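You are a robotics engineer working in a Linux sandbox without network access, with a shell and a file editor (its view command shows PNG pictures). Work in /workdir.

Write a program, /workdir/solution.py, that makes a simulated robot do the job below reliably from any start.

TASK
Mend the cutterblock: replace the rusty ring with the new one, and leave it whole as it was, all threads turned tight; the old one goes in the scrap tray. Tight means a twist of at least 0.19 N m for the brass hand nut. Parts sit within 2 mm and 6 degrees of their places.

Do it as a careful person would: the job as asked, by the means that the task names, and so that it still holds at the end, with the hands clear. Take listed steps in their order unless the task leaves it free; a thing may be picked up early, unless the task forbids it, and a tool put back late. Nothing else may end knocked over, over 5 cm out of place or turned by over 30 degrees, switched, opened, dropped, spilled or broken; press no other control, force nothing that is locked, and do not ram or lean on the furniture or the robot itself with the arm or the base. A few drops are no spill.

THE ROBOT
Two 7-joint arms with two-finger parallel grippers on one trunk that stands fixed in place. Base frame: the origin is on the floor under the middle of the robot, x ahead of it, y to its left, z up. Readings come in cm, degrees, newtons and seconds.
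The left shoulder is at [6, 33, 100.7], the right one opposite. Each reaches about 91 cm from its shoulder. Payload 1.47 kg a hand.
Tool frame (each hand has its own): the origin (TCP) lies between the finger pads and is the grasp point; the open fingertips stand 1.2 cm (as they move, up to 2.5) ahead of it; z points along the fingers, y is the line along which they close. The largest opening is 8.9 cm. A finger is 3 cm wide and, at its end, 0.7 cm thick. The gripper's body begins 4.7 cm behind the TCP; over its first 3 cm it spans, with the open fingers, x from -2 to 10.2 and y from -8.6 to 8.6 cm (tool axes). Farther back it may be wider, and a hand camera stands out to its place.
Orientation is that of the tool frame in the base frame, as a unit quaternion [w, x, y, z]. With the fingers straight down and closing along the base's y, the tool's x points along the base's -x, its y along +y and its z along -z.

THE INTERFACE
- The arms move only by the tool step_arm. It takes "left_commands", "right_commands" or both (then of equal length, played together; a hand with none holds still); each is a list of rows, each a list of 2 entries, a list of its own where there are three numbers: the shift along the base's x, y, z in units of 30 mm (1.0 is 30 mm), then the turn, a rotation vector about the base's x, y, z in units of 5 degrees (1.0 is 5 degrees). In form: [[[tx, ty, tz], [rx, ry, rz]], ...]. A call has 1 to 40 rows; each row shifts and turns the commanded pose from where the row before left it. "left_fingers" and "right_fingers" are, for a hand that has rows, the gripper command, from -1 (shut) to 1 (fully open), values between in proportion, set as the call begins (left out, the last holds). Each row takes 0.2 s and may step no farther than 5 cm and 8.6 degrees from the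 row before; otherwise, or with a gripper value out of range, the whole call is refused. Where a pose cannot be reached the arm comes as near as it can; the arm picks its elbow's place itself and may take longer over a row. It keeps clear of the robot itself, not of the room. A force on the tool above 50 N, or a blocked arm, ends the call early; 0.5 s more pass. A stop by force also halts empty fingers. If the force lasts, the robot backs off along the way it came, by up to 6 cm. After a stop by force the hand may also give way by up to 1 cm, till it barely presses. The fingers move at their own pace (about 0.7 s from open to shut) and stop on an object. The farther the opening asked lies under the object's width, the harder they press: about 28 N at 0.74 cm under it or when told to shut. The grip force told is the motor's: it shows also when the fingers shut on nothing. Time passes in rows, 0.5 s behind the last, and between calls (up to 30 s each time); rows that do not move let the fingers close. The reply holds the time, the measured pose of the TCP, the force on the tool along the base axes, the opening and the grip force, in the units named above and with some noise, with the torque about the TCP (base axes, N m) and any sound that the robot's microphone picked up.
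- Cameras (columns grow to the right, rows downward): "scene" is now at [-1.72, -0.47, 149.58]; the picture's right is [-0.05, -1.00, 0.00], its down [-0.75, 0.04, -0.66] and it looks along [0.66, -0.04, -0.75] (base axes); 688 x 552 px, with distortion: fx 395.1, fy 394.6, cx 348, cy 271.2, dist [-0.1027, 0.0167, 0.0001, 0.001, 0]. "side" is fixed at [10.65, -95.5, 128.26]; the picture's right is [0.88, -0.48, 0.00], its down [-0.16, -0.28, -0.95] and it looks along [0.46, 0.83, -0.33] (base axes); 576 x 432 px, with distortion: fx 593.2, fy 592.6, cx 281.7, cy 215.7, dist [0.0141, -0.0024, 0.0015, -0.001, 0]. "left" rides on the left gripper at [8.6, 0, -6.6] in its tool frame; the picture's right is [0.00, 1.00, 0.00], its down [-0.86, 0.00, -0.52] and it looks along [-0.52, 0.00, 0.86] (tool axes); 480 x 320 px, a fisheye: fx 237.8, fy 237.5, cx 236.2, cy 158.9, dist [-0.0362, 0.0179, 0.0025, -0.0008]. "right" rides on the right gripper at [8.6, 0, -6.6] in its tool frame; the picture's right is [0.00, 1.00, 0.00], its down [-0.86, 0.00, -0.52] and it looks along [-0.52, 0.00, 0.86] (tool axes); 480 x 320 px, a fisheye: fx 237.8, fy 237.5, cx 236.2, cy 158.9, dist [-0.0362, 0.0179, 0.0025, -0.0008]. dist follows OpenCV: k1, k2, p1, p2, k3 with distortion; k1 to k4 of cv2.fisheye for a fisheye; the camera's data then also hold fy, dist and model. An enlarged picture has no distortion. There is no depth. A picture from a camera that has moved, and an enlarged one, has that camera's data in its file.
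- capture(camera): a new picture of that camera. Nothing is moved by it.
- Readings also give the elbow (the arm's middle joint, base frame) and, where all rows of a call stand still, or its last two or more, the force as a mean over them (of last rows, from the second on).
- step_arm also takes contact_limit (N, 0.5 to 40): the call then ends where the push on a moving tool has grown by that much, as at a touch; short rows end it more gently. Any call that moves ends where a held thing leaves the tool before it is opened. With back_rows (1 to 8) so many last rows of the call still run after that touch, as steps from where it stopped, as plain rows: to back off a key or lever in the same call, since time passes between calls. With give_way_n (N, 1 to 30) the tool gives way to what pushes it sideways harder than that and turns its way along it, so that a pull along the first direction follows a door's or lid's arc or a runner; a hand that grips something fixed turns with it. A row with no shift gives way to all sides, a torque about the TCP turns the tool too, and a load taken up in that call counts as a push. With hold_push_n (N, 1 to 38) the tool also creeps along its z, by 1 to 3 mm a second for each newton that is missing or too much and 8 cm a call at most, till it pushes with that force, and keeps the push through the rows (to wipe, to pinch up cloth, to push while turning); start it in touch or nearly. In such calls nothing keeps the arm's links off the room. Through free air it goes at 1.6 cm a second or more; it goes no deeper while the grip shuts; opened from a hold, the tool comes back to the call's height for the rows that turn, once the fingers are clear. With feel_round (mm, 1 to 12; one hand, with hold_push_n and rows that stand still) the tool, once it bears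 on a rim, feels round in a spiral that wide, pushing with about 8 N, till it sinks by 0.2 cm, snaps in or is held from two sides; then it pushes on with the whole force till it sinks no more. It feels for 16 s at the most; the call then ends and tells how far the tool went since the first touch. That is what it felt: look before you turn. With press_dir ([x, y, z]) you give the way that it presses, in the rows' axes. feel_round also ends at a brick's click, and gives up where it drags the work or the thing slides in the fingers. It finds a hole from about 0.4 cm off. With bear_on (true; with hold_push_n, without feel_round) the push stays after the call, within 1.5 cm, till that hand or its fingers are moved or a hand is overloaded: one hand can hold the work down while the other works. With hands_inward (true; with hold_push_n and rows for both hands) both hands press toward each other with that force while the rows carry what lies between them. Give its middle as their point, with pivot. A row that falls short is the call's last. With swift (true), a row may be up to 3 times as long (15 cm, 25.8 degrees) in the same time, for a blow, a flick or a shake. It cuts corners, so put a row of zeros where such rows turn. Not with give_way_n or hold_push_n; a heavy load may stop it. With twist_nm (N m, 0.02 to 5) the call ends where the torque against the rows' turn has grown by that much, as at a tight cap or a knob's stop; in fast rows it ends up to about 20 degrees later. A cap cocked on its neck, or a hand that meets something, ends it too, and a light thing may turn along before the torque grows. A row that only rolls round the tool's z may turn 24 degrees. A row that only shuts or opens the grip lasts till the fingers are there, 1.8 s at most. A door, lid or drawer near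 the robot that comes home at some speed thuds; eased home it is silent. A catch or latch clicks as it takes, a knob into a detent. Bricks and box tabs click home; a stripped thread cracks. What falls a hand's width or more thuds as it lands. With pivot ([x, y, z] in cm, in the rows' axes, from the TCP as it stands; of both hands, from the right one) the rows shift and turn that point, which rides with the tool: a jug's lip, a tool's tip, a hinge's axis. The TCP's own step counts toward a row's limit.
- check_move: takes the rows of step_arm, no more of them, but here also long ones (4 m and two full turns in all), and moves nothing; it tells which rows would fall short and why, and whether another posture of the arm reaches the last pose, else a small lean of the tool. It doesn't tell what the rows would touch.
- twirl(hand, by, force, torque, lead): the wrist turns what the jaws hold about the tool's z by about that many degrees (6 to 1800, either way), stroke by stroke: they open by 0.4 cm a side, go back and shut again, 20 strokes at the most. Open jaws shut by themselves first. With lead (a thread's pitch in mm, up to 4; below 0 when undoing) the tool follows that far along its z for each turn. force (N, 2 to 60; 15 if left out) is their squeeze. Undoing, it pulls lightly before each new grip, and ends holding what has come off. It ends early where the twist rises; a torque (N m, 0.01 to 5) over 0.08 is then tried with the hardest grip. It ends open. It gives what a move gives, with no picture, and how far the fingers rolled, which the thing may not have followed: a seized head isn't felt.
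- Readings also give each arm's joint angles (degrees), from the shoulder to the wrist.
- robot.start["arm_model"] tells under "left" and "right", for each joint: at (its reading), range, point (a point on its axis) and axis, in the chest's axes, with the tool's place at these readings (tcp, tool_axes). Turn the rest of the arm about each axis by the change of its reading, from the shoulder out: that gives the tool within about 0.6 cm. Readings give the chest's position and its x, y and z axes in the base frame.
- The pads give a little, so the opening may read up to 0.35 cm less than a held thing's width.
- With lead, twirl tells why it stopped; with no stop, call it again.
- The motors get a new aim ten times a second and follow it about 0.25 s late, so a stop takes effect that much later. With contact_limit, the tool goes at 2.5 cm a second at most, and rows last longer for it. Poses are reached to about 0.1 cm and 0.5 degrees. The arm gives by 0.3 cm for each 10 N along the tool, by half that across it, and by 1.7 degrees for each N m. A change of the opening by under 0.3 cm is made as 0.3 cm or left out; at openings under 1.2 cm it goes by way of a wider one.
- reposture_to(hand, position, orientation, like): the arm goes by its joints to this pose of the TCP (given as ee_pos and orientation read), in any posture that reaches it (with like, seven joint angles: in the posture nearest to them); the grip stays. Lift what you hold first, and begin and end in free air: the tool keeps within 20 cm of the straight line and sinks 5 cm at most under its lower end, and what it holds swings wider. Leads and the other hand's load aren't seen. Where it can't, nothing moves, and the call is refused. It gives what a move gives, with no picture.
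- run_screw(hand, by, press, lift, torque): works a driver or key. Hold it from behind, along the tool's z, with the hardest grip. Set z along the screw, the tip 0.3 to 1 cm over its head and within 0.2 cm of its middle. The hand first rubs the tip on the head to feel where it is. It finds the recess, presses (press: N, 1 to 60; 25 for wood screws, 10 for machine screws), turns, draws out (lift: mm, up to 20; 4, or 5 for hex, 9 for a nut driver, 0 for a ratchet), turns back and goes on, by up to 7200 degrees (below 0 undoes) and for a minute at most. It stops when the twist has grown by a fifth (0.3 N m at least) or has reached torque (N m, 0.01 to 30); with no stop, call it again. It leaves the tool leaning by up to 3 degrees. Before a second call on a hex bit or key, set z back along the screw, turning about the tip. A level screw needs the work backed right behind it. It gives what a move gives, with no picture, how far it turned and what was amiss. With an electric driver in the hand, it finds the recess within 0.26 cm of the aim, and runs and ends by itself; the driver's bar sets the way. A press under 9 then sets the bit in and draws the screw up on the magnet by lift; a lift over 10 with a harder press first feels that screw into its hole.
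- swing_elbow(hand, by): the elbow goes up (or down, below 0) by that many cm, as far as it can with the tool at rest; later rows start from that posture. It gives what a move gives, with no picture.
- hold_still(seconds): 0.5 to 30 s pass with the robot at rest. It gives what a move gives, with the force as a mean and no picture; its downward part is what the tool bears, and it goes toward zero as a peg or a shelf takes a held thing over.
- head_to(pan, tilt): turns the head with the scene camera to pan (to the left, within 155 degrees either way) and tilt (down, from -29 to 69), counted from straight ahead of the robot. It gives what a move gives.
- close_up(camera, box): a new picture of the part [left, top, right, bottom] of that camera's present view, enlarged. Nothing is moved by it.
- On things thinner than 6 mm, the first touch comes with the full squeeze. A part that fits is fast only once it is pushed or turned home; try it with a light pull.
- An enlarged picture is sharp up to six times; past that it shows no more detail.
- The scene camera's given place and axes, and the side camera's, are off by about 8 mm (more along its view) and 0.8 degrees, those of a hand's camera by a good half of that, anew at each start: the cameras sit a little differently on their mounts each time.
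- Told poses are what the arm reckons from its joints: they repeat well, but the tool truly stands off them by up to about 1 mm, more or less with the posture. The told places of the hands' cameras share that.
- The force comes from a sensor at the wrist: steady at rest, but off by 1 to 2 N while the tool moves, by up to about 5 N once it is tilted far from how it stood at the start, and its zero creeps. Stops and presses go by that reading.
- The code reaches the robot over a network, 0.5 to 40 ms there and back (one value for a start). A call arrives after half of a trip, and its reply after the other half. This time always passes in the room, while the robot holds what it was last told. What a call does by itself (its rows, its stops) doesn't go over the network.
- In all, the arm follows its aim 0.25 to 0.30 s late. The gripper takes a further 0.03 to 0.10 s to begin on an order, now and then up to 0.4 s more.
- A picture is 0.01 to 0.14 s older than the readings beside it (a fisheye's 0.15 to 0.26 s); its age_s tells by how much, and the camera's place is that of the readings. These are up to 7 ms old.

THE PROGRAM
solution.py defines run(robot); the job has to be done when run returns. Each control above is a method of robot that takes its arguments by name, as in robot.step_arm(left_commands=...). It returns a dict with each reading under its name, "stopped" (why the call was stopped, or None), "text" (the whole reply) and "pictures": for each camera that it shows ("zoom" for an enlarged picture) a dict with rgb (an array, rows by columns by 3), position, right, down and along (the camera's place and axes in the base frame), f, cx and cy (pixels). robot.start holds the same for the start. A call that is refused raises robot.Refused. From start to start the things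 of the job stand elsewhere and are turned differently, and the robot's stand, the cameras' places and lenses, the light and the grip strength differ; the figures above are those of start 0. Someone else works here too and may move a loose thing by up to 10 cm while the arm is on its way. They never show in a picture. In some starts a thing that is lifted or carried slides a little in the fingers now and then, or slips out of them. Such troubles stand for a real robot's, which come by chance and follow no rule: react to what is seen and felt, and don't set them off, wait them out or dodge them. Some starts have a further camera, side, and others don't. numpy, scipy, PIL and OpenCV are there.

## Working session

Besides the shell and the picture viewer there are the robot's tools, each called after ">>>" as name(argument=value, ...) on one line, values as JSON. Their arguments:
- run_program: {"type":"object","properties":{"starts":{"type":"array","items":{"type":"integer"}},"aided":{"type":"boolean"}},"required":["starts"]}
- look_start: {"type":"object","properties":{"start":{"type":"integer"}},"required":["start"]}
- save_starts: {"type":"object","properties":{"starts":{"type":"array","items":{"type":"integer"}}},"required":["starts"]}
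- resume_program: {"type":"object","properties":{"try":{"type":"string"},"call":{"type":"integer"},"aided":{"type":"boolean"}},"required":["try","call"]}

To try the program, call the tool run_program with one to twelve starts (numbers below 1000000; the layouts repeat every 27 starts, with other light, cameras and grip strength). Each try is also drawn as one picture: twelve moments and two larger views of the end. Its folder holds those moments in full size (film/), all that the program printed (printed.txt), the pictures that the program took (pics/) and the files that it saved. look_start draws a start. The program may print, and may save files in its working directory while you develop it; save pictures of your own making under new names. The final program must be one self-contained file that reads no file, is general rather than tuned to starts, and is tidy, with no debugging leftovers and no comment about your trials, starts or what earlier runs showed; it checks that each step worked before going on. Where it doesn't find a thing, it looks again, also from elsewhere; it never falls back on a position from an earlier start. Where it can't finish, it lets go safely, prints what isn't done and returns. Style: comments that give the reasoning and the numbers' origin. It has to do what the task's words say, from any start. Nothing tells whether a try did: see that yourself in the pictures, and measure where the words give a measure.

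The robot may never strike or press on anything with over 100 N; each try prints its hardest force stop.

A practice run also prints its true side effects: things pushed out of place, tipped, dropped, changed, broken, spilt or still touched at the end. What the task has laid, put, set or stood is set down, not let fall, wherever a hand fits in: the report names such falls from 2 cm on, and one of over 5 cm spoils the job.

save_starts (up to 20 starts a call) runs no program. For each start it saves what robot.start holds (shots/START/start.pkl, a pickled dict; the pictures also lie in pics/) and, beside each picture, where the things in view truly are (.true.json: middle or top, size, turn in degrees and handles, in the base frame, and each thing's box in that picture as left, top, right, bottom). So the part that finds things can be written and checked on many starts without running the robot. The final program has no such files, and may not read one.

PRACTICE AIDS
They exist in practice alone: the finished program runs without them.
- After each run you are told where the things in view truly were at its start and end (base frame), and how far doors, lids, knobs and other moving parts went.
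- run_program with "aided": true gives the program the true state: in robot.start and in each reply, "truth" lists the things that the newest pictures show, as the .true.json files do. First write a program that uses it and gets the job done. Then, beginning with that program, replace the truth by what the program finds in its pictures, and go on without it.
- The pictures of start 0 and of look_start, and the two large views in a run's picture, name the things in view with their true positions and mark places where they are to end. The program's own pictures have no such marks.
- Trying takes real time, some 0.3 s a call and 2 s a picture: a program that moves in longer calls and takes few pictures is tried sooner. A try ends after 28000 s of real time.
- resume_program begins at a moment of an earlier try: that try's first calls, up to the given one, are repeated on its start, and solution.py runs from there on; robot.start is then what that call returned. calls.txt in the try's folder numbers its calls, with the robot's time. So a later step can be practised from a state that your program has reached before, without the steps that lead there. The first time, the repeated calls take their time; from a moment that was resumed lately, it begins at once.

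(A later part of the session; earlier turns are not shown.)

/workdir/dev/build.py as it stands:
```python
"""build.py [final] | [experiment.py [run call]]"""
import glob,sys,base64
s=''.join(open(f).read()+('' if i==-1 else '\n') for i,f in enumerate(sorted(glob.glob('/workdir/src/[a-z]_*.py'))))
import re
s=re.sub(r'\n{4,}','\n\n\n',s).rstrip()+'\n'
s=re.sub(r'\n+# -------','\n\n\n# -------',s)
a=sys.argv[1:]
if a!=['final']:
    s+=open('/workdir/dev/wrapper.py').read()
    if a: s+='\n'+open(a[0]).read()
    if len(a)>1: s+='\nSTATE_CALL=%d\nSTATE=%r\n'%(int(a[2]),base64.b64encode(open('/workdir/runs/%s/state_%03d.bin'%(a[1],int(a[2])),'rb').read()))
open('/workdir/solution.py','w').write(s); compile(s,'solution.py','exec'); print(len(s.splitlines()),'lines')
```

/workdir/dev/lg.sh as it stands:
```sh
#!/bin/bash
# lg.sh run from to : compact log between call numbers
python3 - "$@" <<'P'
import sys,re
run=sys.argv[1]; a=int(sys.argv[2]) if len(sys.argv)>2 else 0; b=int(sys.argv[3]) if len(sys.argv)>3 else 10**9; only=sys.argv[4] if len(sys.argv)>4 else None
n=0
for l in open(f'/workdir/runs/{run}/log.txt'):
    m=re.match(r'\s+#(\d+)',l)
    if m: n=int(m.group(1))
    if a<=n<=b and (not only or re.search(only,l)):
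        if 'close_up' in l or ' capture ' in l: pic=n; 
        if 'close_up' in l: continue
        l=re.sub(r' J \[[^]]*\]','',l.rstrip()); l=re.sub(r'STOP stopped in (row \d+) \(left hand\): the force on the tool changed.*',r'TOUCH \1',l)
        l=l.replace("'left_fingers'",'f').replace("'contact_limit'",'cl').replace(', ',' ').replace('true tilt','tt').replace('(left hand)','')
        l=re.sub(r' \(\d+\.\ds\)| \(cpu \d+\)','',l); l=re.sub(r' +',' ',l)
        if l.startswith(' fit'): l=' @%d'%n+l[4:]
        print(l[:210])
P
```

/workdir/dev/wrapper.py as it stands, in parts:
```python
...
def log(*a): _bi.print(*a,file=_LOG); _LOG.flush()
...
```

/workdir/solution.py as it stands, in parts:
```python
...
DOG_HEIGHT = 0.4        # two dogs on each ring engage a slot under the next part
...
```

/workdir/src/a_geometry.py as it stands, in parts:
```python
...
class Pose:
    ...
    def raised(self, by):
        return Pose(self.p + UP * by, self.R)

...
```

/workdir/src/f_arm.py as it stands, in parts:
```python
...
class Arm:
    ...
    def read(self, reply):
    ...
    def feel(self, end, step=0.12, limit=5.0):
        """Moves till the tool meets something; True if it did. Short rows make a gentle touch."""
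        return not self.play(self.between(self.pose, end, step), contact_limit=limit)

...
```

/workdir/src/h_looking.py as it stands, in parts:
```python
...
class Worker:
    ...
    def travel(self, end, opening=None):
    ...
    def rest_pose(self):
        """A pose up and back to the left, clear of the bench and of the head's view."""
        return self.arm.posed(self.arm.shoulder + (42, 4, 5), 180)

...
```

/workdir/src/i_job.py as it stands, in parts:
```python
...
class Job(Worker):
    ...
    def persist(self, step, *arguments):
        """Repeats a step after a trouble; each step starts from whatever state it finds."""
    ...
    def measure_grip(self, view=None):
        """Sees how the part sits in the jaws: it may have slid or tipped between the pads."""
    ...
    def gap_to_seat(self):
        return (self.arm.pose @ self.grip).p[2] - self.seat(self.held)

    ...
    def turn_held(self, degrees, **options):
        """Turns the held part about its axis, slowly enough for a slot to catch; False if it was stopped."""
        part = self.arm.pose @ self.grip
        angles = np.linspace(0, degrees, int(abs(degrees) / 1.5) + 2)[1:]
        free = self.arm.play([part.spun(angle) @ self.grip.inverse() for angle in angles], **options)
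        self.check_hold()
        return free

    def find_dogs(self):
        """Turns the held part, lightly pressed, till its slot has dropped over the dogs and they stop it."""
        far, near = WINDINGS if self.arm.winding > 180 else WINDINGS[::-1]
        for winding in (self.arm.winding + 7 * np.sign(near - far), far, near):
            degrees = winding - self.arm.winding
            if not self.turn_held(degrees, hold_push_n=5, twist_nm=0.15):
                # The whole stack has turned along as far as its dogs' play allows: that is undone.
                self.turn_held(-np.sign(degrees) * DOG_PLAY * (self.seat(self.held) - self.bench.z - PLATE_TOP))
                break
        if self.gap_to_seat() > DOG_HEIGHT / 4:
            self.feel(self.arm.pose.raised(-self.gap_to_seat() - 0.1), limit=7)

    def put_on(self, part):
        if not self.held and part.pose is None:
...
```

```bash
cd /workdir && dev/lg.sh 021_start1 244 345 | cut -c1-190 | grep -E "@|cl: [457]|PUT|hold_push|!!!|----|s [0-9]+ \["
```

```text
---- error 4
PUT_ON collar
 #245 368s 16 [69.51 12.08 92.05] F [0.3 0.1 -1.0] T [-0.02 0.06 0.0] w 4.99
 @247 measure_grip collar q 0.95 [69.48 12.17 90.06] yaw 50.1 tilt 0.3 | err [-0.02 0.07 -0.04] yaw 4.1 tt 0 top collar
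 @247 measure_base ring q 0.83 [69.56 12.06 83.87] yaw 50.2 tilt 0.0 | err [ 0.06 0.06 -0.03] yaw 0.2 tt 0 ring
 #248 371s 2 [69.6 11.98 92.01] F [0.1 0.0 -1.2] T [0.0 0.05 -0.02] w 4.99
 #249 373s 8 {cl: 5} [69.6 11.96 89.87] F [0.5 0.0 -1.0] T [0.0 0.1 -0.01] w 4.99
 #250 376s 9 {cl: 4} [69.56 11.94 89.33] F [-0.8 0.3 -1.1] T [-0.03 0.03 -0.01] w 4.99 TOUCH row 9
 #251 388s 2 {'hold_push_n': 3 'feel_round': 3} [69.49 11.96 87.16] F [0.4 0.4 0.9] T [-0.06 0.01 0.0] w 4.99 STOP stopped in row 2 : it sank and bears again or is held from two sides; the c
 #253 390s 2 [69.49 11.95 90.68] F [0.5 0.2 0.3] T [-0.04 0.09 -0.01] w 6.31
 @255 inspect collar q 0.83 [69.49 12.04 85.15] yaw 52.6 tilt 0.5 | err [-0.01 0.04 -0.05] yaw 4.6 tt 0 top collar
!!!! [-70.0 -50.0 -30.0 -10.0 9.0 28.0 48.0 -90.0]
 @261 inspect collar q 0.83 [69.48 12.05 85.17] yaw 50.3 tilt 0.4 | err [-0.02 0.05 -0.03] yaw 2.3 tt 0 top collar
 #263 398s 2 [69.5 12.03 90.61] F [-0.1 0.3 0.5] T [-0.03 0.01 -0.01] w 6.31
---- error -7
PUT_ON collar
 #267 406s 6 [69.6 12.14 92.06] F [0.0 0.2 -1.0] T [-0.02 0.03 -0.01] w 4.99
 @269 measure_grip collar q 0.91 [69.51 12.15 90.02] yaw 50.1 tilt 0.3 | err [ 0.01 0.05 -0.08] yaw -4.9 tt 0 top collar
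 @269 measure_base ring q 0.84 [69.51 12.05 83.87] yaw -132.0 tilt 0.0 | err [ 0.01 0.05 -0.03] yaw -0.0 tt 0 ring
 #270 409s 2 [69.63 11.96 92.09] F [0.0 0.3 -1.0] T [-0.05 0.03 -0.01] w 4.99
 #271 411s 8 {cl: 5} [69.61 12.09 89.88] F [0.0 0.3 -0.9] T [-0.04 0.03 0.0] w 4.99
 #272 414s 9 {cl: 4} [69.63 11.98 89.24] F [-0.4 0.7 -1.0] T [-0.05 0.04 -0.01] w 4.99
 #273 417s 12 {cl: 7} [69.61 11.99 87.54] F [0.0 0.3 0.8] T [-0.04 0.05 -0.02] w 4.99 TOUCH row 12
 #274 419s 5 {'hold_push_n': 5 'twist_nm': 0.15} [69.62 11.99 87.58] F [0.1 0.5 1.0] T [-0.04 0.01 -0.03] w 4.99 STOP stopped in row 5 : the torque grew by the amount asked; the commanded po
 #275 420s 4 [69.57 11.99 87.51] F [-0.3 0.6 0.3] T [-0.03 0.11 -0.02] w 4.99
 #276 422s 4 {cl: 7} [69.63 11.99 87.44] F [-1.8 1.1 3.9] T [-0.03 0.18 -0.08] w 4.99
!!!! Trying again: the collar stops short of its seat
PUT_ON collar
 #278 426s 6 [69.54 11.98 92.1] F [0.1 0.2 -1.2] T [-0.02 0.04 -0.03] w 4.99
 @280 measure_grip collar q 0.92 [69.45 12.01 90.06] yaw 48.1 tilt 1.4 | err [-0.05 0.01 -0.04] yaw -4.9 tt 2 top collar
 @280 measure_base ring q 0.81 [69.49 12.05 83.87] yaw -128.2 tilt 0.0 | err [-0.01 0.05 -0.03] yaw -0.2 tt 0 ring
 #281 429s 2 [69.58 12.05 92.15] F [0.3 0.3 -0.7] T [-0.05 0.08 -0.02] w 4.99
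 #282 431s 8 {cl: 5} [69.61 11.97 89.84] F [0.4 0.4 -1.0] T [-0.05 0.09 -0.01] w 4.99
 #283 434s 8 {cl: 4} [69.53 11.98 89.21] F [-0.1 0.0 -1.3] T [-0.01 0.02 -0.01] w 4.99
 #284 437s 12 {cl: 7} [69.59 11.95 87.54] F [0.1 0.2 0.6] T [-0.05 0.02 -0.07] w 4.99 TOUCH row 12
 #285 439s 5 {'hold_push_n': 5 'twist_nm': 0.15} [69.57 11.96 87.6] F [-0.8 1.1 3.7] T [-0.05 0.07 -0.04] w 4.99
 #286 443s 40 {'hold_push_n': 5 'twist_nm': 0.15} [69.51 11.92 87.19] F [0.3 0.4 1.0] T [-0.06 0.04 -0.02] w 4.99 STOP stopped in row 13 : the torque grew by the amount asked; the commanded 
 #287 444s 4 [69.51 11.91 87.19] F [0.4 0.8 1.2] T [-0.08 0.06 -0.09] w 4.99
 #289 446s 2 [69.55 11.93 90.73] F [-0.1 0.5 0.6] T [-0.06 0.03 -0.02] w 6.31
 @291 inspect collar q 0.83 [69.48 11.99 85.18] yaw 46.5 tilt 0.4 | err [-0.02 -0.01 -0.02] yaw -4.5 tt 0 top collar
!!!! [-70.0 -51.0 -31.0 -11.0 9.0 30.0 51.0 -90.0]
 @297 inspect collar q 0.84 [69.49 12. 85.16] yaw -128.2 tilt 0.4 | err [-0.01 -0. -0.04] yaw 0.8 tt 0 top collar
 #299 453s 2 [69.54 12.02 90.63] F [0.2 0.3 0.4] T [-0.05 0.06 -0.02] w 6.31
---- error 50
PUT_ON collar
 #303 462s 12 [69.48 12.01 92.12] F [0.1 0.4 -1.0] T [-0.05 0.06 -0.02] w 4.99
 @305 measure_grip collar q 0.85 [69.44 12.09 90.07] yaw -128.1 tilt 0.3 | err [-0.06 0.09 -0.03] yaw 51.9 tt 0 top collar
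 @305 measure_base ring q 0.75 [69.53 12.04 83.87] yaw 49.9 tilt 0.0 | err [ 0.03 0.04 -0.03] yaw -0.1 tt 0 ring
 #306 465s 2 [69.61 12.05 92.08] F [0.3 0.3 -0.8] T [-0.03 0.08 -0.02] w 4.99
 #307 467s 8 {cl: 5} [69.54 11.95 89.87] F [0.4 0.6 -0.4] T [-0.09 0.08 -0.03] w 4.99
 #308 470s 9 {cl: 4} [69.56 11.98 89.24] F [0.1 0.9 -0.7] T [-0.08 0.07 -0.03] w 4.99
 #309 473s 12 {cl: 7} [69.54 11.98 87.59] F [-0.1 0.5 0.8] T [-0.03 0.07 0.0] w 4.99 TOUCH row 12
 #310 474s 5 {'hold_push_n': 5 'twist_nm': 0.15} [69.54 11.98 87.58] F [-1.6 1.4 4.1] T [-0.07 0.11 -0.05] w 4.99
 #311 483s 40 {'hold_push_n': 5 'twist_nm': 0.15} [69.55 11.96 87.58] F [-1.3 0.6 5.9] T [0.06 -0.01 0.0] w 4.99
 #312 491s 40 {'hold_push_n': 5 'twist_nm': 0.15} [69.52 11.98 87.58] F [0.2 0.3 3.1] T [-0.01 0.02 0.01] w 4.99
 #313 495s 24 {'hold_push_n': 5 'twist_nm': 0.15} [69.55 11.95 87.2] F [0.3 0.8 1.2] T [-0.1 -0.01 0.14] w 4.99 STOP stopped in row 16 : the torque grew by the amount asked; the commanded po
 #314 496s 4 [69.55 11.95 87.2] F [0.1 0.5 0.7] T [-0.06 0.01 -0.07] w 4.99
 #316 498s 2 [69.49 11.93 90.71] F [0.0 0.1 0.9] T [-0.01 0.03 -0.03] w 6.31
 @318 inspect collar q 0.85 [69.51 12.01 85.14] yaw 101.3 tilt 0.2 | err [ 0.01 0.01 -0.06] yaw 52.3 tt 0 top collar
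!!!! [-71.0 -51.0 -32.0 -13.0 8.0 29.0 -131.0 -90.0]
 @324 inspect collar q 0.86 [69.51 12.01 85.15] yaw 49.9 tilt 0.2 | err [ 0.01 0.01 -0.05] yaw 0.9 tt 0 top collar
 #326 506s 2 [69.46 11.98 90.64] F [0.0 0.7 0.4] T [-0.1 0.03 -0.02] w 6.31
---- error -20
PUT_ON collar
 #330 519s 31 [69.58 12.0 91.92] F [0.0 0.5 -1.0] T [-0.07 0.03 -0.01] w 4.99
 @332 measure_grip collar q 0.91 [69.55 12.13 89.96] yaw -130.2 tilt 0.1 | err [-0.05 0.03 -0.04] yaw -19.2 tt 0 top collar
 @332 measure_base ring q 0.81 [69.5 12.05 83.87] yaw 48.7 tilt 0.0 | err [ 0. 0.05 -0.03] yaw -0.3 tt 0 ring
 #333 522s 2 [69.5 11.91 92.01] F [-0.1 0.6 -0.8] T [-0.08 0.01 -0.02] w 4.99
 #334 524s 8 {cl: 5} [69.51 11.93 89.81] F [-0.1 0.6 -0.7] T [-0.09 0.0 -0.01] w 4.99
 #335 526s 9 {cl: 4} [69.53 11.93 89.01] F [0.0 0.4 -1.0] T [-0.06 0.04 -0.01] w 4.99
 #336 529s 11 {cl: 7} [69.53 11.93 87.52] F [0.0 0.5 0.7] T [-0.06 0.04 0.0] w 4.99 TOUCH row 11
 #337 531s 5 {'hold_push_n': 5 'twist_nm': 0.15} [69.55 11.93 87.52] F [-1.2 0.9 3.5] T [-0.07 -0.03 -0.02] w 4.99
 #338 536s 40 {'hold_push_n': 5 'twist_nm': 0.15} [69.48 11.91 87.13] F [0.0 1.0 0.7] T [-0.1 0.0 0.0] w 4.99 STOP stopped in row 22 : the torque grew by the amount asked; the commanded pose
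 #339 537s 4 [69.48 11.91 87.13] F [0.2 1.0 0.5] T [-0.14 0.02 -0.07] w 4.99
 #341 539s 2 [69.49 11.89 90.63] F [0.2 1.0 0.1] T [-0.14 0.05 -0.02] w 6.31
 @343 inspect collar q 0.82 [69.49 12.03 85.15] yaw -149.8 tilt 0.4 | err [-0.01 0.03 -0.05] yaw -18.8 tt 0 top collar
!!!! [-71.0 -51.0 -32.0 -13.0 8.0 29.0 49.0 -90.0]
PUT_ON bearing
```

```bash
cd /workdir && python3 - <<'P'
def sub(f,old,new):
    s=open(f).read(); assert s.count(old)==1,(f,old); open(f,'w').write(s.replace(old,new))
J='src/i_job.py'
sub(J,'''            if not self.turn_held(degrees, hold_push_n=5, twist_nm=0.15):
''','''            if not self.turn_held(degrees, hold_push_n=5, twist_nm=0.15) and self.gap_to_seat() < DOG_HEIGHT / 2:
''')
sub(J,'''                break
        if self.gap_to_seat() > DOG_HEIGHT / 4:
            self.feel(self.arm.pose.raised(-self.gap_to_seat() - 0.1), limit=7)
''','''                return
''')
P
cat > dev/e_flip.py <<'P'
def upset(job,part,flip):
    log('---- upset',part.name,flip)
    job.persist(job.pick,part,50); job.measure_grip(); job.persist(job.set_down,(90,))
    if flip:
        job.persist(job.pick,part,140); job.measure_grip(); job.persist(job.set_down,(180,))
    part.last_seen=part.pose.p+np.array([3,-4,0]); part.pose=None; log('---- recover')
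def experiment(job):
    L={p.name:p for p in job.bench.parts}
    upset(job,L['ring'],True); job.persist(job.put_on,L['ring'])
    upset(job,L['collar'],True); job.persist(job.put_on,L['collar'])
    upset(job,L['bearing'],False); job.persist(job.put_on,L['bearing'])
    upset(job,L['nut'],True); job.persist(job.start_thread,L['nut']); job.persist(job.tighten,L['nut']); job.travel(job.rest_pose())
P
python3 dev/build.py dev/e_flip.py 019_start1 207
```

```text
1941 lines
```

>>> resume_program(try="019_start1", call=207, aided=true)

```text
start 1: the program ran to its end; ended at 766 s after 171 calls; force stops 0; side effects: none; picture: runs/022_start1/film.png
truly, at the start (base frame, cm): ring middle [69.5, 12.0, 77.1], turned -70.0 degrees; ring middle [69.5, 12.0, 78.5], turned -50.0 degrees; ring middle [69.5, 12.0, 79.9], turned -30.0 degrees; ring middle [69.5, 12.0, 81.3], turned -10.0 degrees; ring middle [57.1, 7.3, 74.9], turned 83.0 degrees; ring middle [69.5, 12.0, 84.1], turned 30.0 degrees; top collar middle [69.5, 12.0, 85.2], turned 50.0 degrees; guide bearing middle [69.5, 12.0, 86.5], turned -90.0 degrees; brass hand nut middle [69.5, 12.0, 88.1], turned -90.0 degrees; rusty ring middle [69.5, 12.0, 82.7], turned 10.0 degrees; scrap tray top [59.3, -9.2, 74.4], turned -118.0 degrees; scrap tray middle [59.3, -9.2, 75.2], turned -118.0 degrees
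truly, at the end (base frame, cm): ring middle [69.5, 12.0, 77.1], turned -70.0 degrees; ring middle [69.5, 12.0, 78.5], turned -50.0 degrees; ring middle [69.5, 12.0, 79.9], turned -30.0 degrees; ring middle [69.5, 12.0, 81.3], turned -10.0 degrees; ring middle [69.5, 12.0, 82.7], turned 10.0 degrees; ring middle [53.3, 19.0, 76.9], turned -15.0 degrees; top collar middle [57.1, 38.0, 74.6], turned 71.0 degrees; guide bearing middle [68.1, 33.4, 74.7], turned -74.0 degrees; brass hand nut middle [59.0, 27.0, 74.8], turned 77.0 degrees; rusty ring middle [59.7, -9.0, 75.3], turned -78.0 degrees; scrap tray top [59.3, -9.2, 74.4], turned -118.0 degrees; setting stand middle [69.5, 12.0, 81.2], turned -90.0 degrees; scrap tray middle [59.3, -9.2, 75.2], turned -118.0 degrees; leaflet middle [98.5, -15.6, 87.3], turned -71.0 degrees; grooved post middle [58.5, -60.5, 82.3], turned -90.0 degrees
line 1887, in g
    return f(s,*a,**k)
  File "solution.py", line 1484, in pick
    self.reach_round(part, lean, either_face)
    ~~~~~~~~~~~~~~~~^^^^^^^^^^^^^^^^^^^^^^^^^
  File "solution.py", line 1463, in reach_round
    self.find(part)
    ~~~~~~~~~^^^^^^
  File "solution.py", line 1887, in g
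    return f(s,*a,**k)
  File "solution.py", line 1299, in find
    raise Stuck("the " + part.name + " is nowhere to be seen on the bench")
<run_path>.Stuck: the ring is nowhere to be seen on the bench

calls 378 robot 766 s real 534 s cpu 255 s
```

```bash
cd /workdir && dev/lg.sh 022_start1 207 290 | cut -c1-190 | grep -v capture | head -70; cat dev/multi.py
```

```text
 #210 313s 23 {f: 0.6} [54.11 18.06 80.35] F [-0.4 -0.2 0.6] T [-0.02 0.03 -0.03] w 7.12
 @212 inspect ring q 0.96 [54.53 18.38 74.6 ] yaw 47.8 tilt 1.3 | err [-0.07 -0.02 -0.1 ] yaw -0.2 tt 0 ring
 #214 317s 2 [54.02 17.98 80.34] F [-0.7 -0.2 0.4] T [0.0 -0.01 -0.05] w 7.12
 #215 319s 9 {cl: 6} [54.03 17.91 76.82] F [-0.8 -0.6 0.8] T [0.0 0.01 -0.01] w 7.12
 #216 320s 1 {f: -1.0} [54.03 17.96 76.83] F [-0.5 -0.7 0.7] T [0.04 0.05 0.01] w 5.8
 #217 322s 4 {cl: 12} [54.05 17.94 78.86] F [-0.7 -0.1 -1.7] T [-0.04 0.01 -0.06] w 5.8
 @219 measure_grip ring q 0.95 [54.5 18.42 76.6 ] yaw 48.0 tilt 0.9 | err [-0.1 0.02 -0.1 ] yaw 0.0 tt 0 ring
== state 219
SET_DOWN (90,)
 #221 329s 26 [64.96 52.75 83.42] F [0.8 -0.6 -2.1] T [0.14 0.13 -0.08] w 5.8
 @225 measure_grip ring q 0.85 [65.53 50.67 82.76] yaw -164.4 tilt 90.1 | err [-0.02 0.06 -0.04] yaw -20.4 tt 90 ring
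 #226 336s 14 {cl: 5} [64.99 52.67 78.28] F [0.8 -0.8 -1.9] T [0.18 0.14 -0.05] w 5.8
 #227 338s 17 {cl: 5} [65.04 52.75 77.54] F [1.3 -0.7 0.1] T [0.13 0.13 -0.08] w 5.8 TOUCH row 10
 #228 339s 1 {f: 0.6} [64.96 52.78 77.55] F [0.8 -0.5 0.4] T [0.1 0.13 -0.07] w 7.12
 #229 340s 3 [64.98 52.73 83.27] F [0.6 -0.4 -0.2] T [0.04 0.09 -0.05] w 7.12
== state 229
PICK ring 140
 #231 344s 13 {f: 0.6} [65.73 50.34 83.31] F [-0.5 0.5 0.4] T [-0.1 -0.05 -0.02] w 7.12
 @233 inspect ring q 0.10 [65.48 51.4 77.52] yaw -169.4 tilt 92.1 | err [ 0.72 -2.5 2.61] yaw 56.6 tt 180 ring
FIND ring
 #234 349s 11 {f: 1.0} [65.5 51.1 100.99] F [0.1 0.2 0.7] T [-0.02 0.03 -0.01] w 8.88
 @238 examine ring q 0.79 [64.8 54.23 75.04] yaw -85.9 tilt 178.9 | err [ 0.1 0.14 -0.06] yaw -39.9 tt 180 ring
 @238 examine ring q 0.79 [64.8 54.23 75.03] yaw -85.9 tilt 179.1 | err [ 0.1 0.13 -0.07] yaw -39.9 tt 180 ring
 #240 363s 12 {f: 0.6} [64.67 54.8 80.13] F [0.3 -0.3 0.6] T [0.07 0.07 -0.02] w 7.08
 @242 inspect ring q 0.01 [65.58 55.44 75.74] yaw -64.0 tilt 2.1 | err [ 7.57 -4.05 1.04] yaw -22.0 tt 180 ring
FIND ring
 #243 369s 11 {f: 1.0} [64.54 54.69 100.98] F [0.1 0.4 0.4] T [-0.06 0.04 -0.02] w 8.88
 @247 examine ring q 0.79 [58.08 59.65 74.97] yaw -81.8 tilt 179.6 | err [ 0.08 0.15 -0.13] yaw -39.8 tt 180 ring
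 @247 examine ring q 0.79 [58.07 59.65 74.94] yaw -81.9 tilt 179.5 | err [ 0.07 0.15 -0.16] yaw -39.9 tt 180 ring
 #249 385s 12 {f: 0.6} [57.89 60.23 80.15] F [0.7 0.0 0.6] T [0.03 0.13 -0.05] w 7.08
 @251 inspect ring q 0.75 [57.98 59.58 75.06] yaw -81.8 tilt 179.7 | err [-0.02 0.08 -0.04] yaw -39.8 tt 180 ring
 #253 389s 2 [57.81 60.12 80.18] F [0.7 -0.3 0.3] T [0.07 0.13 -0.04] w 7.08
 #254 391s 9 {cl: 6} [57.78 60.16 76.71] F [0.5 -0.5 0.5] T [0.1 0.12 -0.03] w 7.08
 #255 393s 1 {f: -1.0} [57.79 60.15 76.74] F [0.4 -0.3 0.5] T [0.06 0.09 -0.01] w 5.8
 #256 394s 4 {cl: 12} [57.79 60.16 78.67] F [0.7 -0.1 -2.0] T [0.04 0.14 -0.05] w 5.8
 @258 measure_grip ring q 0.74 [57.95 59.59 77.01] yaw -81.8 tilt 179.9 | err [-0.05 -0.01 0.01] yaw -39.8 tt 180 ring
== state 258
SET_DOWN (180,)
 #260 399s 10 [67.56 48.39 82.73] F [0.2 -0.1 -1.9] T [0.04 0.09 -0.01] w 5.8
 @264 measure_grip ring q 0.74 [68.01 47.95 81.05] yaw -56.4 tilt 179.9 | err [ 0.01 0.05 -0.05] yaw -39.4 tt 180 ring
 #265 405s 14 {cl: 5} [67.59 48.47 77.44] F [0.7 -0.2 -1.5] T [0.08 0.17 -0.03] w 5.8
 #266 408s 16 {cl: 5} [67.62 48.43 76.77] F [0.0 0.0 -1.2] T [0.05 0.08 -0.01] w 5.8 TOUCH row 10
 #267 409s 1 {f: 0.6} [67.62 48.43 76.78] F [0.3 -0.2 0.6] T [0.05 0.1 -0.01] w 7.03
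 #268 410s 2 [67.61 48.48 80.32] F [0.6 0.1 0.4] T [-0.01 0.11 -0.05] w 7.03
---- recover
== state 268
PUT_ON ring
FIND ring
 #269 413s 12 {f: 1.0} [68.97 44.14 100.89] F [-0.1 0.2 0.6] T [-0.03 0.02 -0.01] w 8.83
 @273 examine ring q 0.80 [68.09 48.06 75.04] yaw -56.8 tilt 176.8 | err [ 0.08 0.06 -0.06] yaw -39.8 tt 180 ring
 @273 examine ring q 0.80 [68.09 48.06 75.04] yaw -56.8 tilt 176.9 | err [ 0.08 0.06 -0.06] yaw -39.8 tt 180 ring
PICK ring 0 False
 #275 429s 15 {f: 0.6} [67.49 47.37 80.31] F [-0.5 0.0 0.8] T [-0.07 0.04 -0.06] w 7.15
 @277 inspect ring q 0.90 [67.93 47.94 74.96] yaw -56.8 tilt 179.6 | err [-0.07 -0.06 -0.14] yaw -39.8 tt 180 ring
 #279 433s 2 [67.3 47.37 80.32] F [-0.3 0.3 0.8] T [-0.08 0.07 -0.06] w 7.15
 #280 436s 9 {cl: 6} [67.33 47.38 76.84] F [-0.1 0.4 0.9] T [-0.11 0.09 -0.06] w 7.15
 #281 437s 1 {f: -1.0} [67.3 47.36 76.86] F [-0.3 0.3 0.7] T [-0.05 0.09 -0.05] w 5.8
 #282 438s 4 {cl: 12} [67.31 47.31 78.78] F [-0.3 0.1 -1.9] T [-0.05 0.04 -0.05] w 5.8
 @284 measure_grip ring q 0.83 [67.85 47.94 76.88] yaw -56.5 tilt 179.9 | err [-0.15 -0.06 -0.12] yaw -40.5 tt 180 ring
SET_DOWN (0 90 180)
 #286 445s 18 [55.6 20.87 83.77] F [0.9 0.2 -2.2] T [0.03 0.13 -0.09] w 5.8
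 @290 measure_grip ring q 0.79 [55.05 19.14 82.95] yaw -15.8 tilt 89.9 | err [ 0. 0.05 -0.05] yaw -19.8 tt 90 ring
"""multi.py run:pic run:pic ... [cols]"""
import sys
exec(open('/workdir/dev/views.py').read().split("if __name__")[0])
ims=[]; args=[a for a in sys.argv[1:] if ':' in a]; rest=[int(a) for a in sys.argv[1:] if ':' not in a]
cols=rest[0] if rest else 4; size=rest[1] if len(rest)>1 else 480
for a in args:
    run,ns=a.split(':'); run=run.replace('_','_start') if 'start' not in run else run; F=fits(run)
    for n in map(int,ns.split(',')):
        fs=[f for f in F if f['pic']==n]
        if fs:
            im=draw(view_of(run,fs[0]),[(SH[f['shape']],Pose(*f['pose']),blockers_of(f)) for f in fs],1,1.2); t=' '.join('%s %.2f'%(f['shape'],f['q']) for f in fs)
        else: im=np.array(Image.open(picfile(run,n)).convert('RGB')); t=''
        k=min(1,size/max(im.shape[:2])); ims.append(text(cv2.resize(im,None,fx=k,fy=k,interpolation=cv2.INTER_AREA),'%s:%d %s'%(run.split('start')[1],n,t)))
sheet(ims,'/tmp/a.png',min(cols,len(ims)))
```

```bash
cd /workdir && dev/lg.sh 022_start1 290 345 | cut -c1-190 | grep -v capture | head -40; python3 dev/multi.py 022_1:225,233,238,251,277,290,298,301,303 3 480
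```

```text
 @290 measure_grip ring q 0.79 [55.05 19.14 82.95] yaw -15.8 tilt 89.9 | err [ 0. 0.05 -0.05] yaw -19.8 tt 90 ring
 #291 451s 14 {cl: 5} [55.61 20.83 78.4] F [0.8 0.6 -2.3] T [-0.03 0.11 -0.07] w 5.8
 #292 453s 16 {cl: 5} [55.58 20.82 77.66] F [1.0 0.2 -2.1] T [0.04 0.14 -0.09] w 5.8 TOUCH row 10
 #293 454s 1 {f: 0.6} [55.59 20.82 77.68] F [0.9 0.2 0.1] T [-0.01 0.15 -0.09] w 7.03
 #294 456s 3 [55.56 20.87 83.14] F [0.7 0.1 0.1] T [-0.01 0.11 -0.08] w 7.03
PICK ring 0 False
 #296 464s 36 {f: 0.6} [54.64 18.3 84.08] F [-0.4 0.5 0.8] T [-0.11 0.02 -0.07] w 7.03
 @298 inspect ring q 0.16 [55.33 19.18 76.9 ] yaw 161.3 tilt 89.3 | err [ 1.97 -0.01 -0. ] yaw -23.7 tt 94 ring
FIND ring
 #299 469s 11 {f: 1.0} [54.84 18.7 100.98] F [0.1 0.6 0.5] T [-0.08 0.05 -0.03] w 8.83
 @303 examine ring q 0.13 [54.35 20.48 72.9 ] yaw 176.2 tilt 16.0 | err [ 1.06 1.43 -3.81] yaw -8.8 tt 94 ring
 @303 examine ring q 0.31 [52.07 19.89 77.62] yaw 46.7 tilt 72.6 | err [-1.23 1.08 0.78] yaw 41.7 tt 94 ring
 @305 examine ring q 0.24 [86.7 -0.44 73.61] yaw -169.0 tilt 179.3 | err [ 17.2 -12.45 -3.69] yaw 61.0 tt 0 ring
 @305 examine ring q 0.39 [86.52 1.99 76.97] yaw 153.0 tilt 72.5 | err [ 17.02 -10.21 -0.07] yaw 23.0 tt 0 ring
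 @307 examine ring q 0.12 [89.45 3.82 75.84] yaw -163.9 tilt 178.5 | err [19.94 -8.19 -1.46] yaw 66.1 tt 0 ring
 @307 examine ring q 0.34 [88.07 1.45 76.2 ] yaw 129.2 tilt 68.6 | err [ 18.56 -10.74 -0.83] yaw -0.8 tt 0 ring
 #308 503s 28 {f: 1.0} [64.76 12.49 100.95] F [-0.1 0.4 0.4] T [-0.04 0.02 -0.02] w 8.83
 @312 examine ring q 0.14 [55.13 19.46 73.81] yaw 163.7 tilt 16.2 | err [ 1.88 0.44 -2.9 ] yaw -21.3 tt 94 ring
 @312 examine ring q 0.66 [53.46 19.22 76.75] yaw -16.9 tilt 94.3 | err [ 0.12 0.02 -0.16] yaw -21.9 tt 94 ring
 @314 examine ring q 0.06 [59.27 28.16 73.85] yaw 75.1 tilt 4.7 | err [ 5.98 9.15 -2.85] yaw 70.1 tt 94 ring
 @314 examine ring q 0.23 [59.61 27.77 75.15] yaw 71.2 tilt 72.2 | err [ 6.49 8.68 -1.69] yaw 66.2 tt 94 ring
 @316 examine ring q 0.26 [ 90.87 -13.78 74.89] yaw -72.5 tilt 169.6 | err [31.21 -4.79 -0.6 ] yaw -14.5 tt 0 rusty ring
 @316 examine ring q 0.51 [ 87.73 -13.14 77.23] yaw -48.4 tilt 103.7 | err [27.85 -4.21 1.88] yaw 9.6 tt 0 rusty ring
 #317 539s 30 {f: 1.0} [58.26 -4.05 100.94] F [0.0 0.5 0.5] T [-0.07 0.03 -0.02] w 8.83
 @321 examine ring q 0.27 [88.22 -7.63 74.78] yaw 70.5 tilt 9.5 | err [ 18.73 -19.59 -2.12] yaw -59.5 tt 0 ring
 @321 examine ring q 0.52 [82.36 -7.2 78.27] yaw -61.1 tilt 131.0 | err [22.51 1.76 2.83] yaw -3.1 tt 0 rusty ring
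 @323 examine ring q 0.32 [89.64 -8.45 75.18] yaw 167.1 tilt 0.9 | err [ 20.14 -20.45 -1.72] yaw 37.1 tt 0 ring
 @323 examine ring q 0.47 [88.2 -6.99 77.18] yaw -7.8 tilt 57.1 | err [ 18.77 -18.84 0.18] yaw 42.2 tt 0 ring
 @325 examine ring q 0.30 [ 94.26 -27.71 76.03] yaw 150.9 tilt 1.8 | err [ 34.56 -18.7 0.93] yaw 28.9 tt 0 rusty ring
 @325 examine ring q 0.58 [ 92. -30.8 76.97] yaw -77.7 tilt 128.7 | err [ 32.15 -21.84 1.55] yaw -19.7 tt 0 rusty ring
 #326 574s 29 {f: 1.0} [62.3 2.73 100.92] F [0.0 0.8 0.5] T [-0.1 0.02 -0.02] w 8.83
 @330 examine ring q 0.17 [52.53 19.74 74.95] yaw -26.7 tilt 179.6 | err [-0.77 0.74 -2.15] yaw -31.7 tt 94 ring
 @330 examine ring q 0.31 [53.95 19.25 75.05] yaw -20.3 tilt 91.4 | err [ 0.6 0.06 -1.86] yaw -25.3 tt 94 ring
 @332 examine ring q 0.24 [ 89.93 -11.77 75.72] yaw 137.4 tilt 6.6 | err [30.25 -2.78 0.62] yaw 15.4 tt 0 rusty ring
 @332 examine ring q 0.48 [ 87.36 -12.2 76.07] yaw -75.8 tilt 110.0 | err [27.49 -3.27 0.7 ] yaw -17.8 tt 0 rusty ring
 @334 examine ring q 0.25 [ 92.76 -11.66 74.25] yaw -27.0 tilt 167.8 | err [33.05 -2.7 -1.25] yaw 31.0 tt 0 rusty ring
 @334 examine ring q 0.58 [ 91.62 -10.15 76.99] yaw 125.9 tilt 72.2 | err [ 22.05 -22.33 -0.05] yaw -4.1 tt 0 ring
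 #335 613s 30 {f: 1.0} [49.55 -13.8 101.01] F [-0.1 0.8 0.4] T [-0.12 0.02 -0.01] w 8.83
 @339 examine ring q 0.11 [ 44.26 -28.09 76.7 ] yaw 113.3 tilt 1.9 | err [-15.44 -19.08 1.6 ] yaw -8.7 tt 0 rusty ring
 @339 examine ring q 0.43 [ 47.69 -27.15 78.7 ] yaw -123.7 tilt 96.4 | err [-12.21 -18.15 3.38] yaw -65.7 tt 0 rusty ring
```

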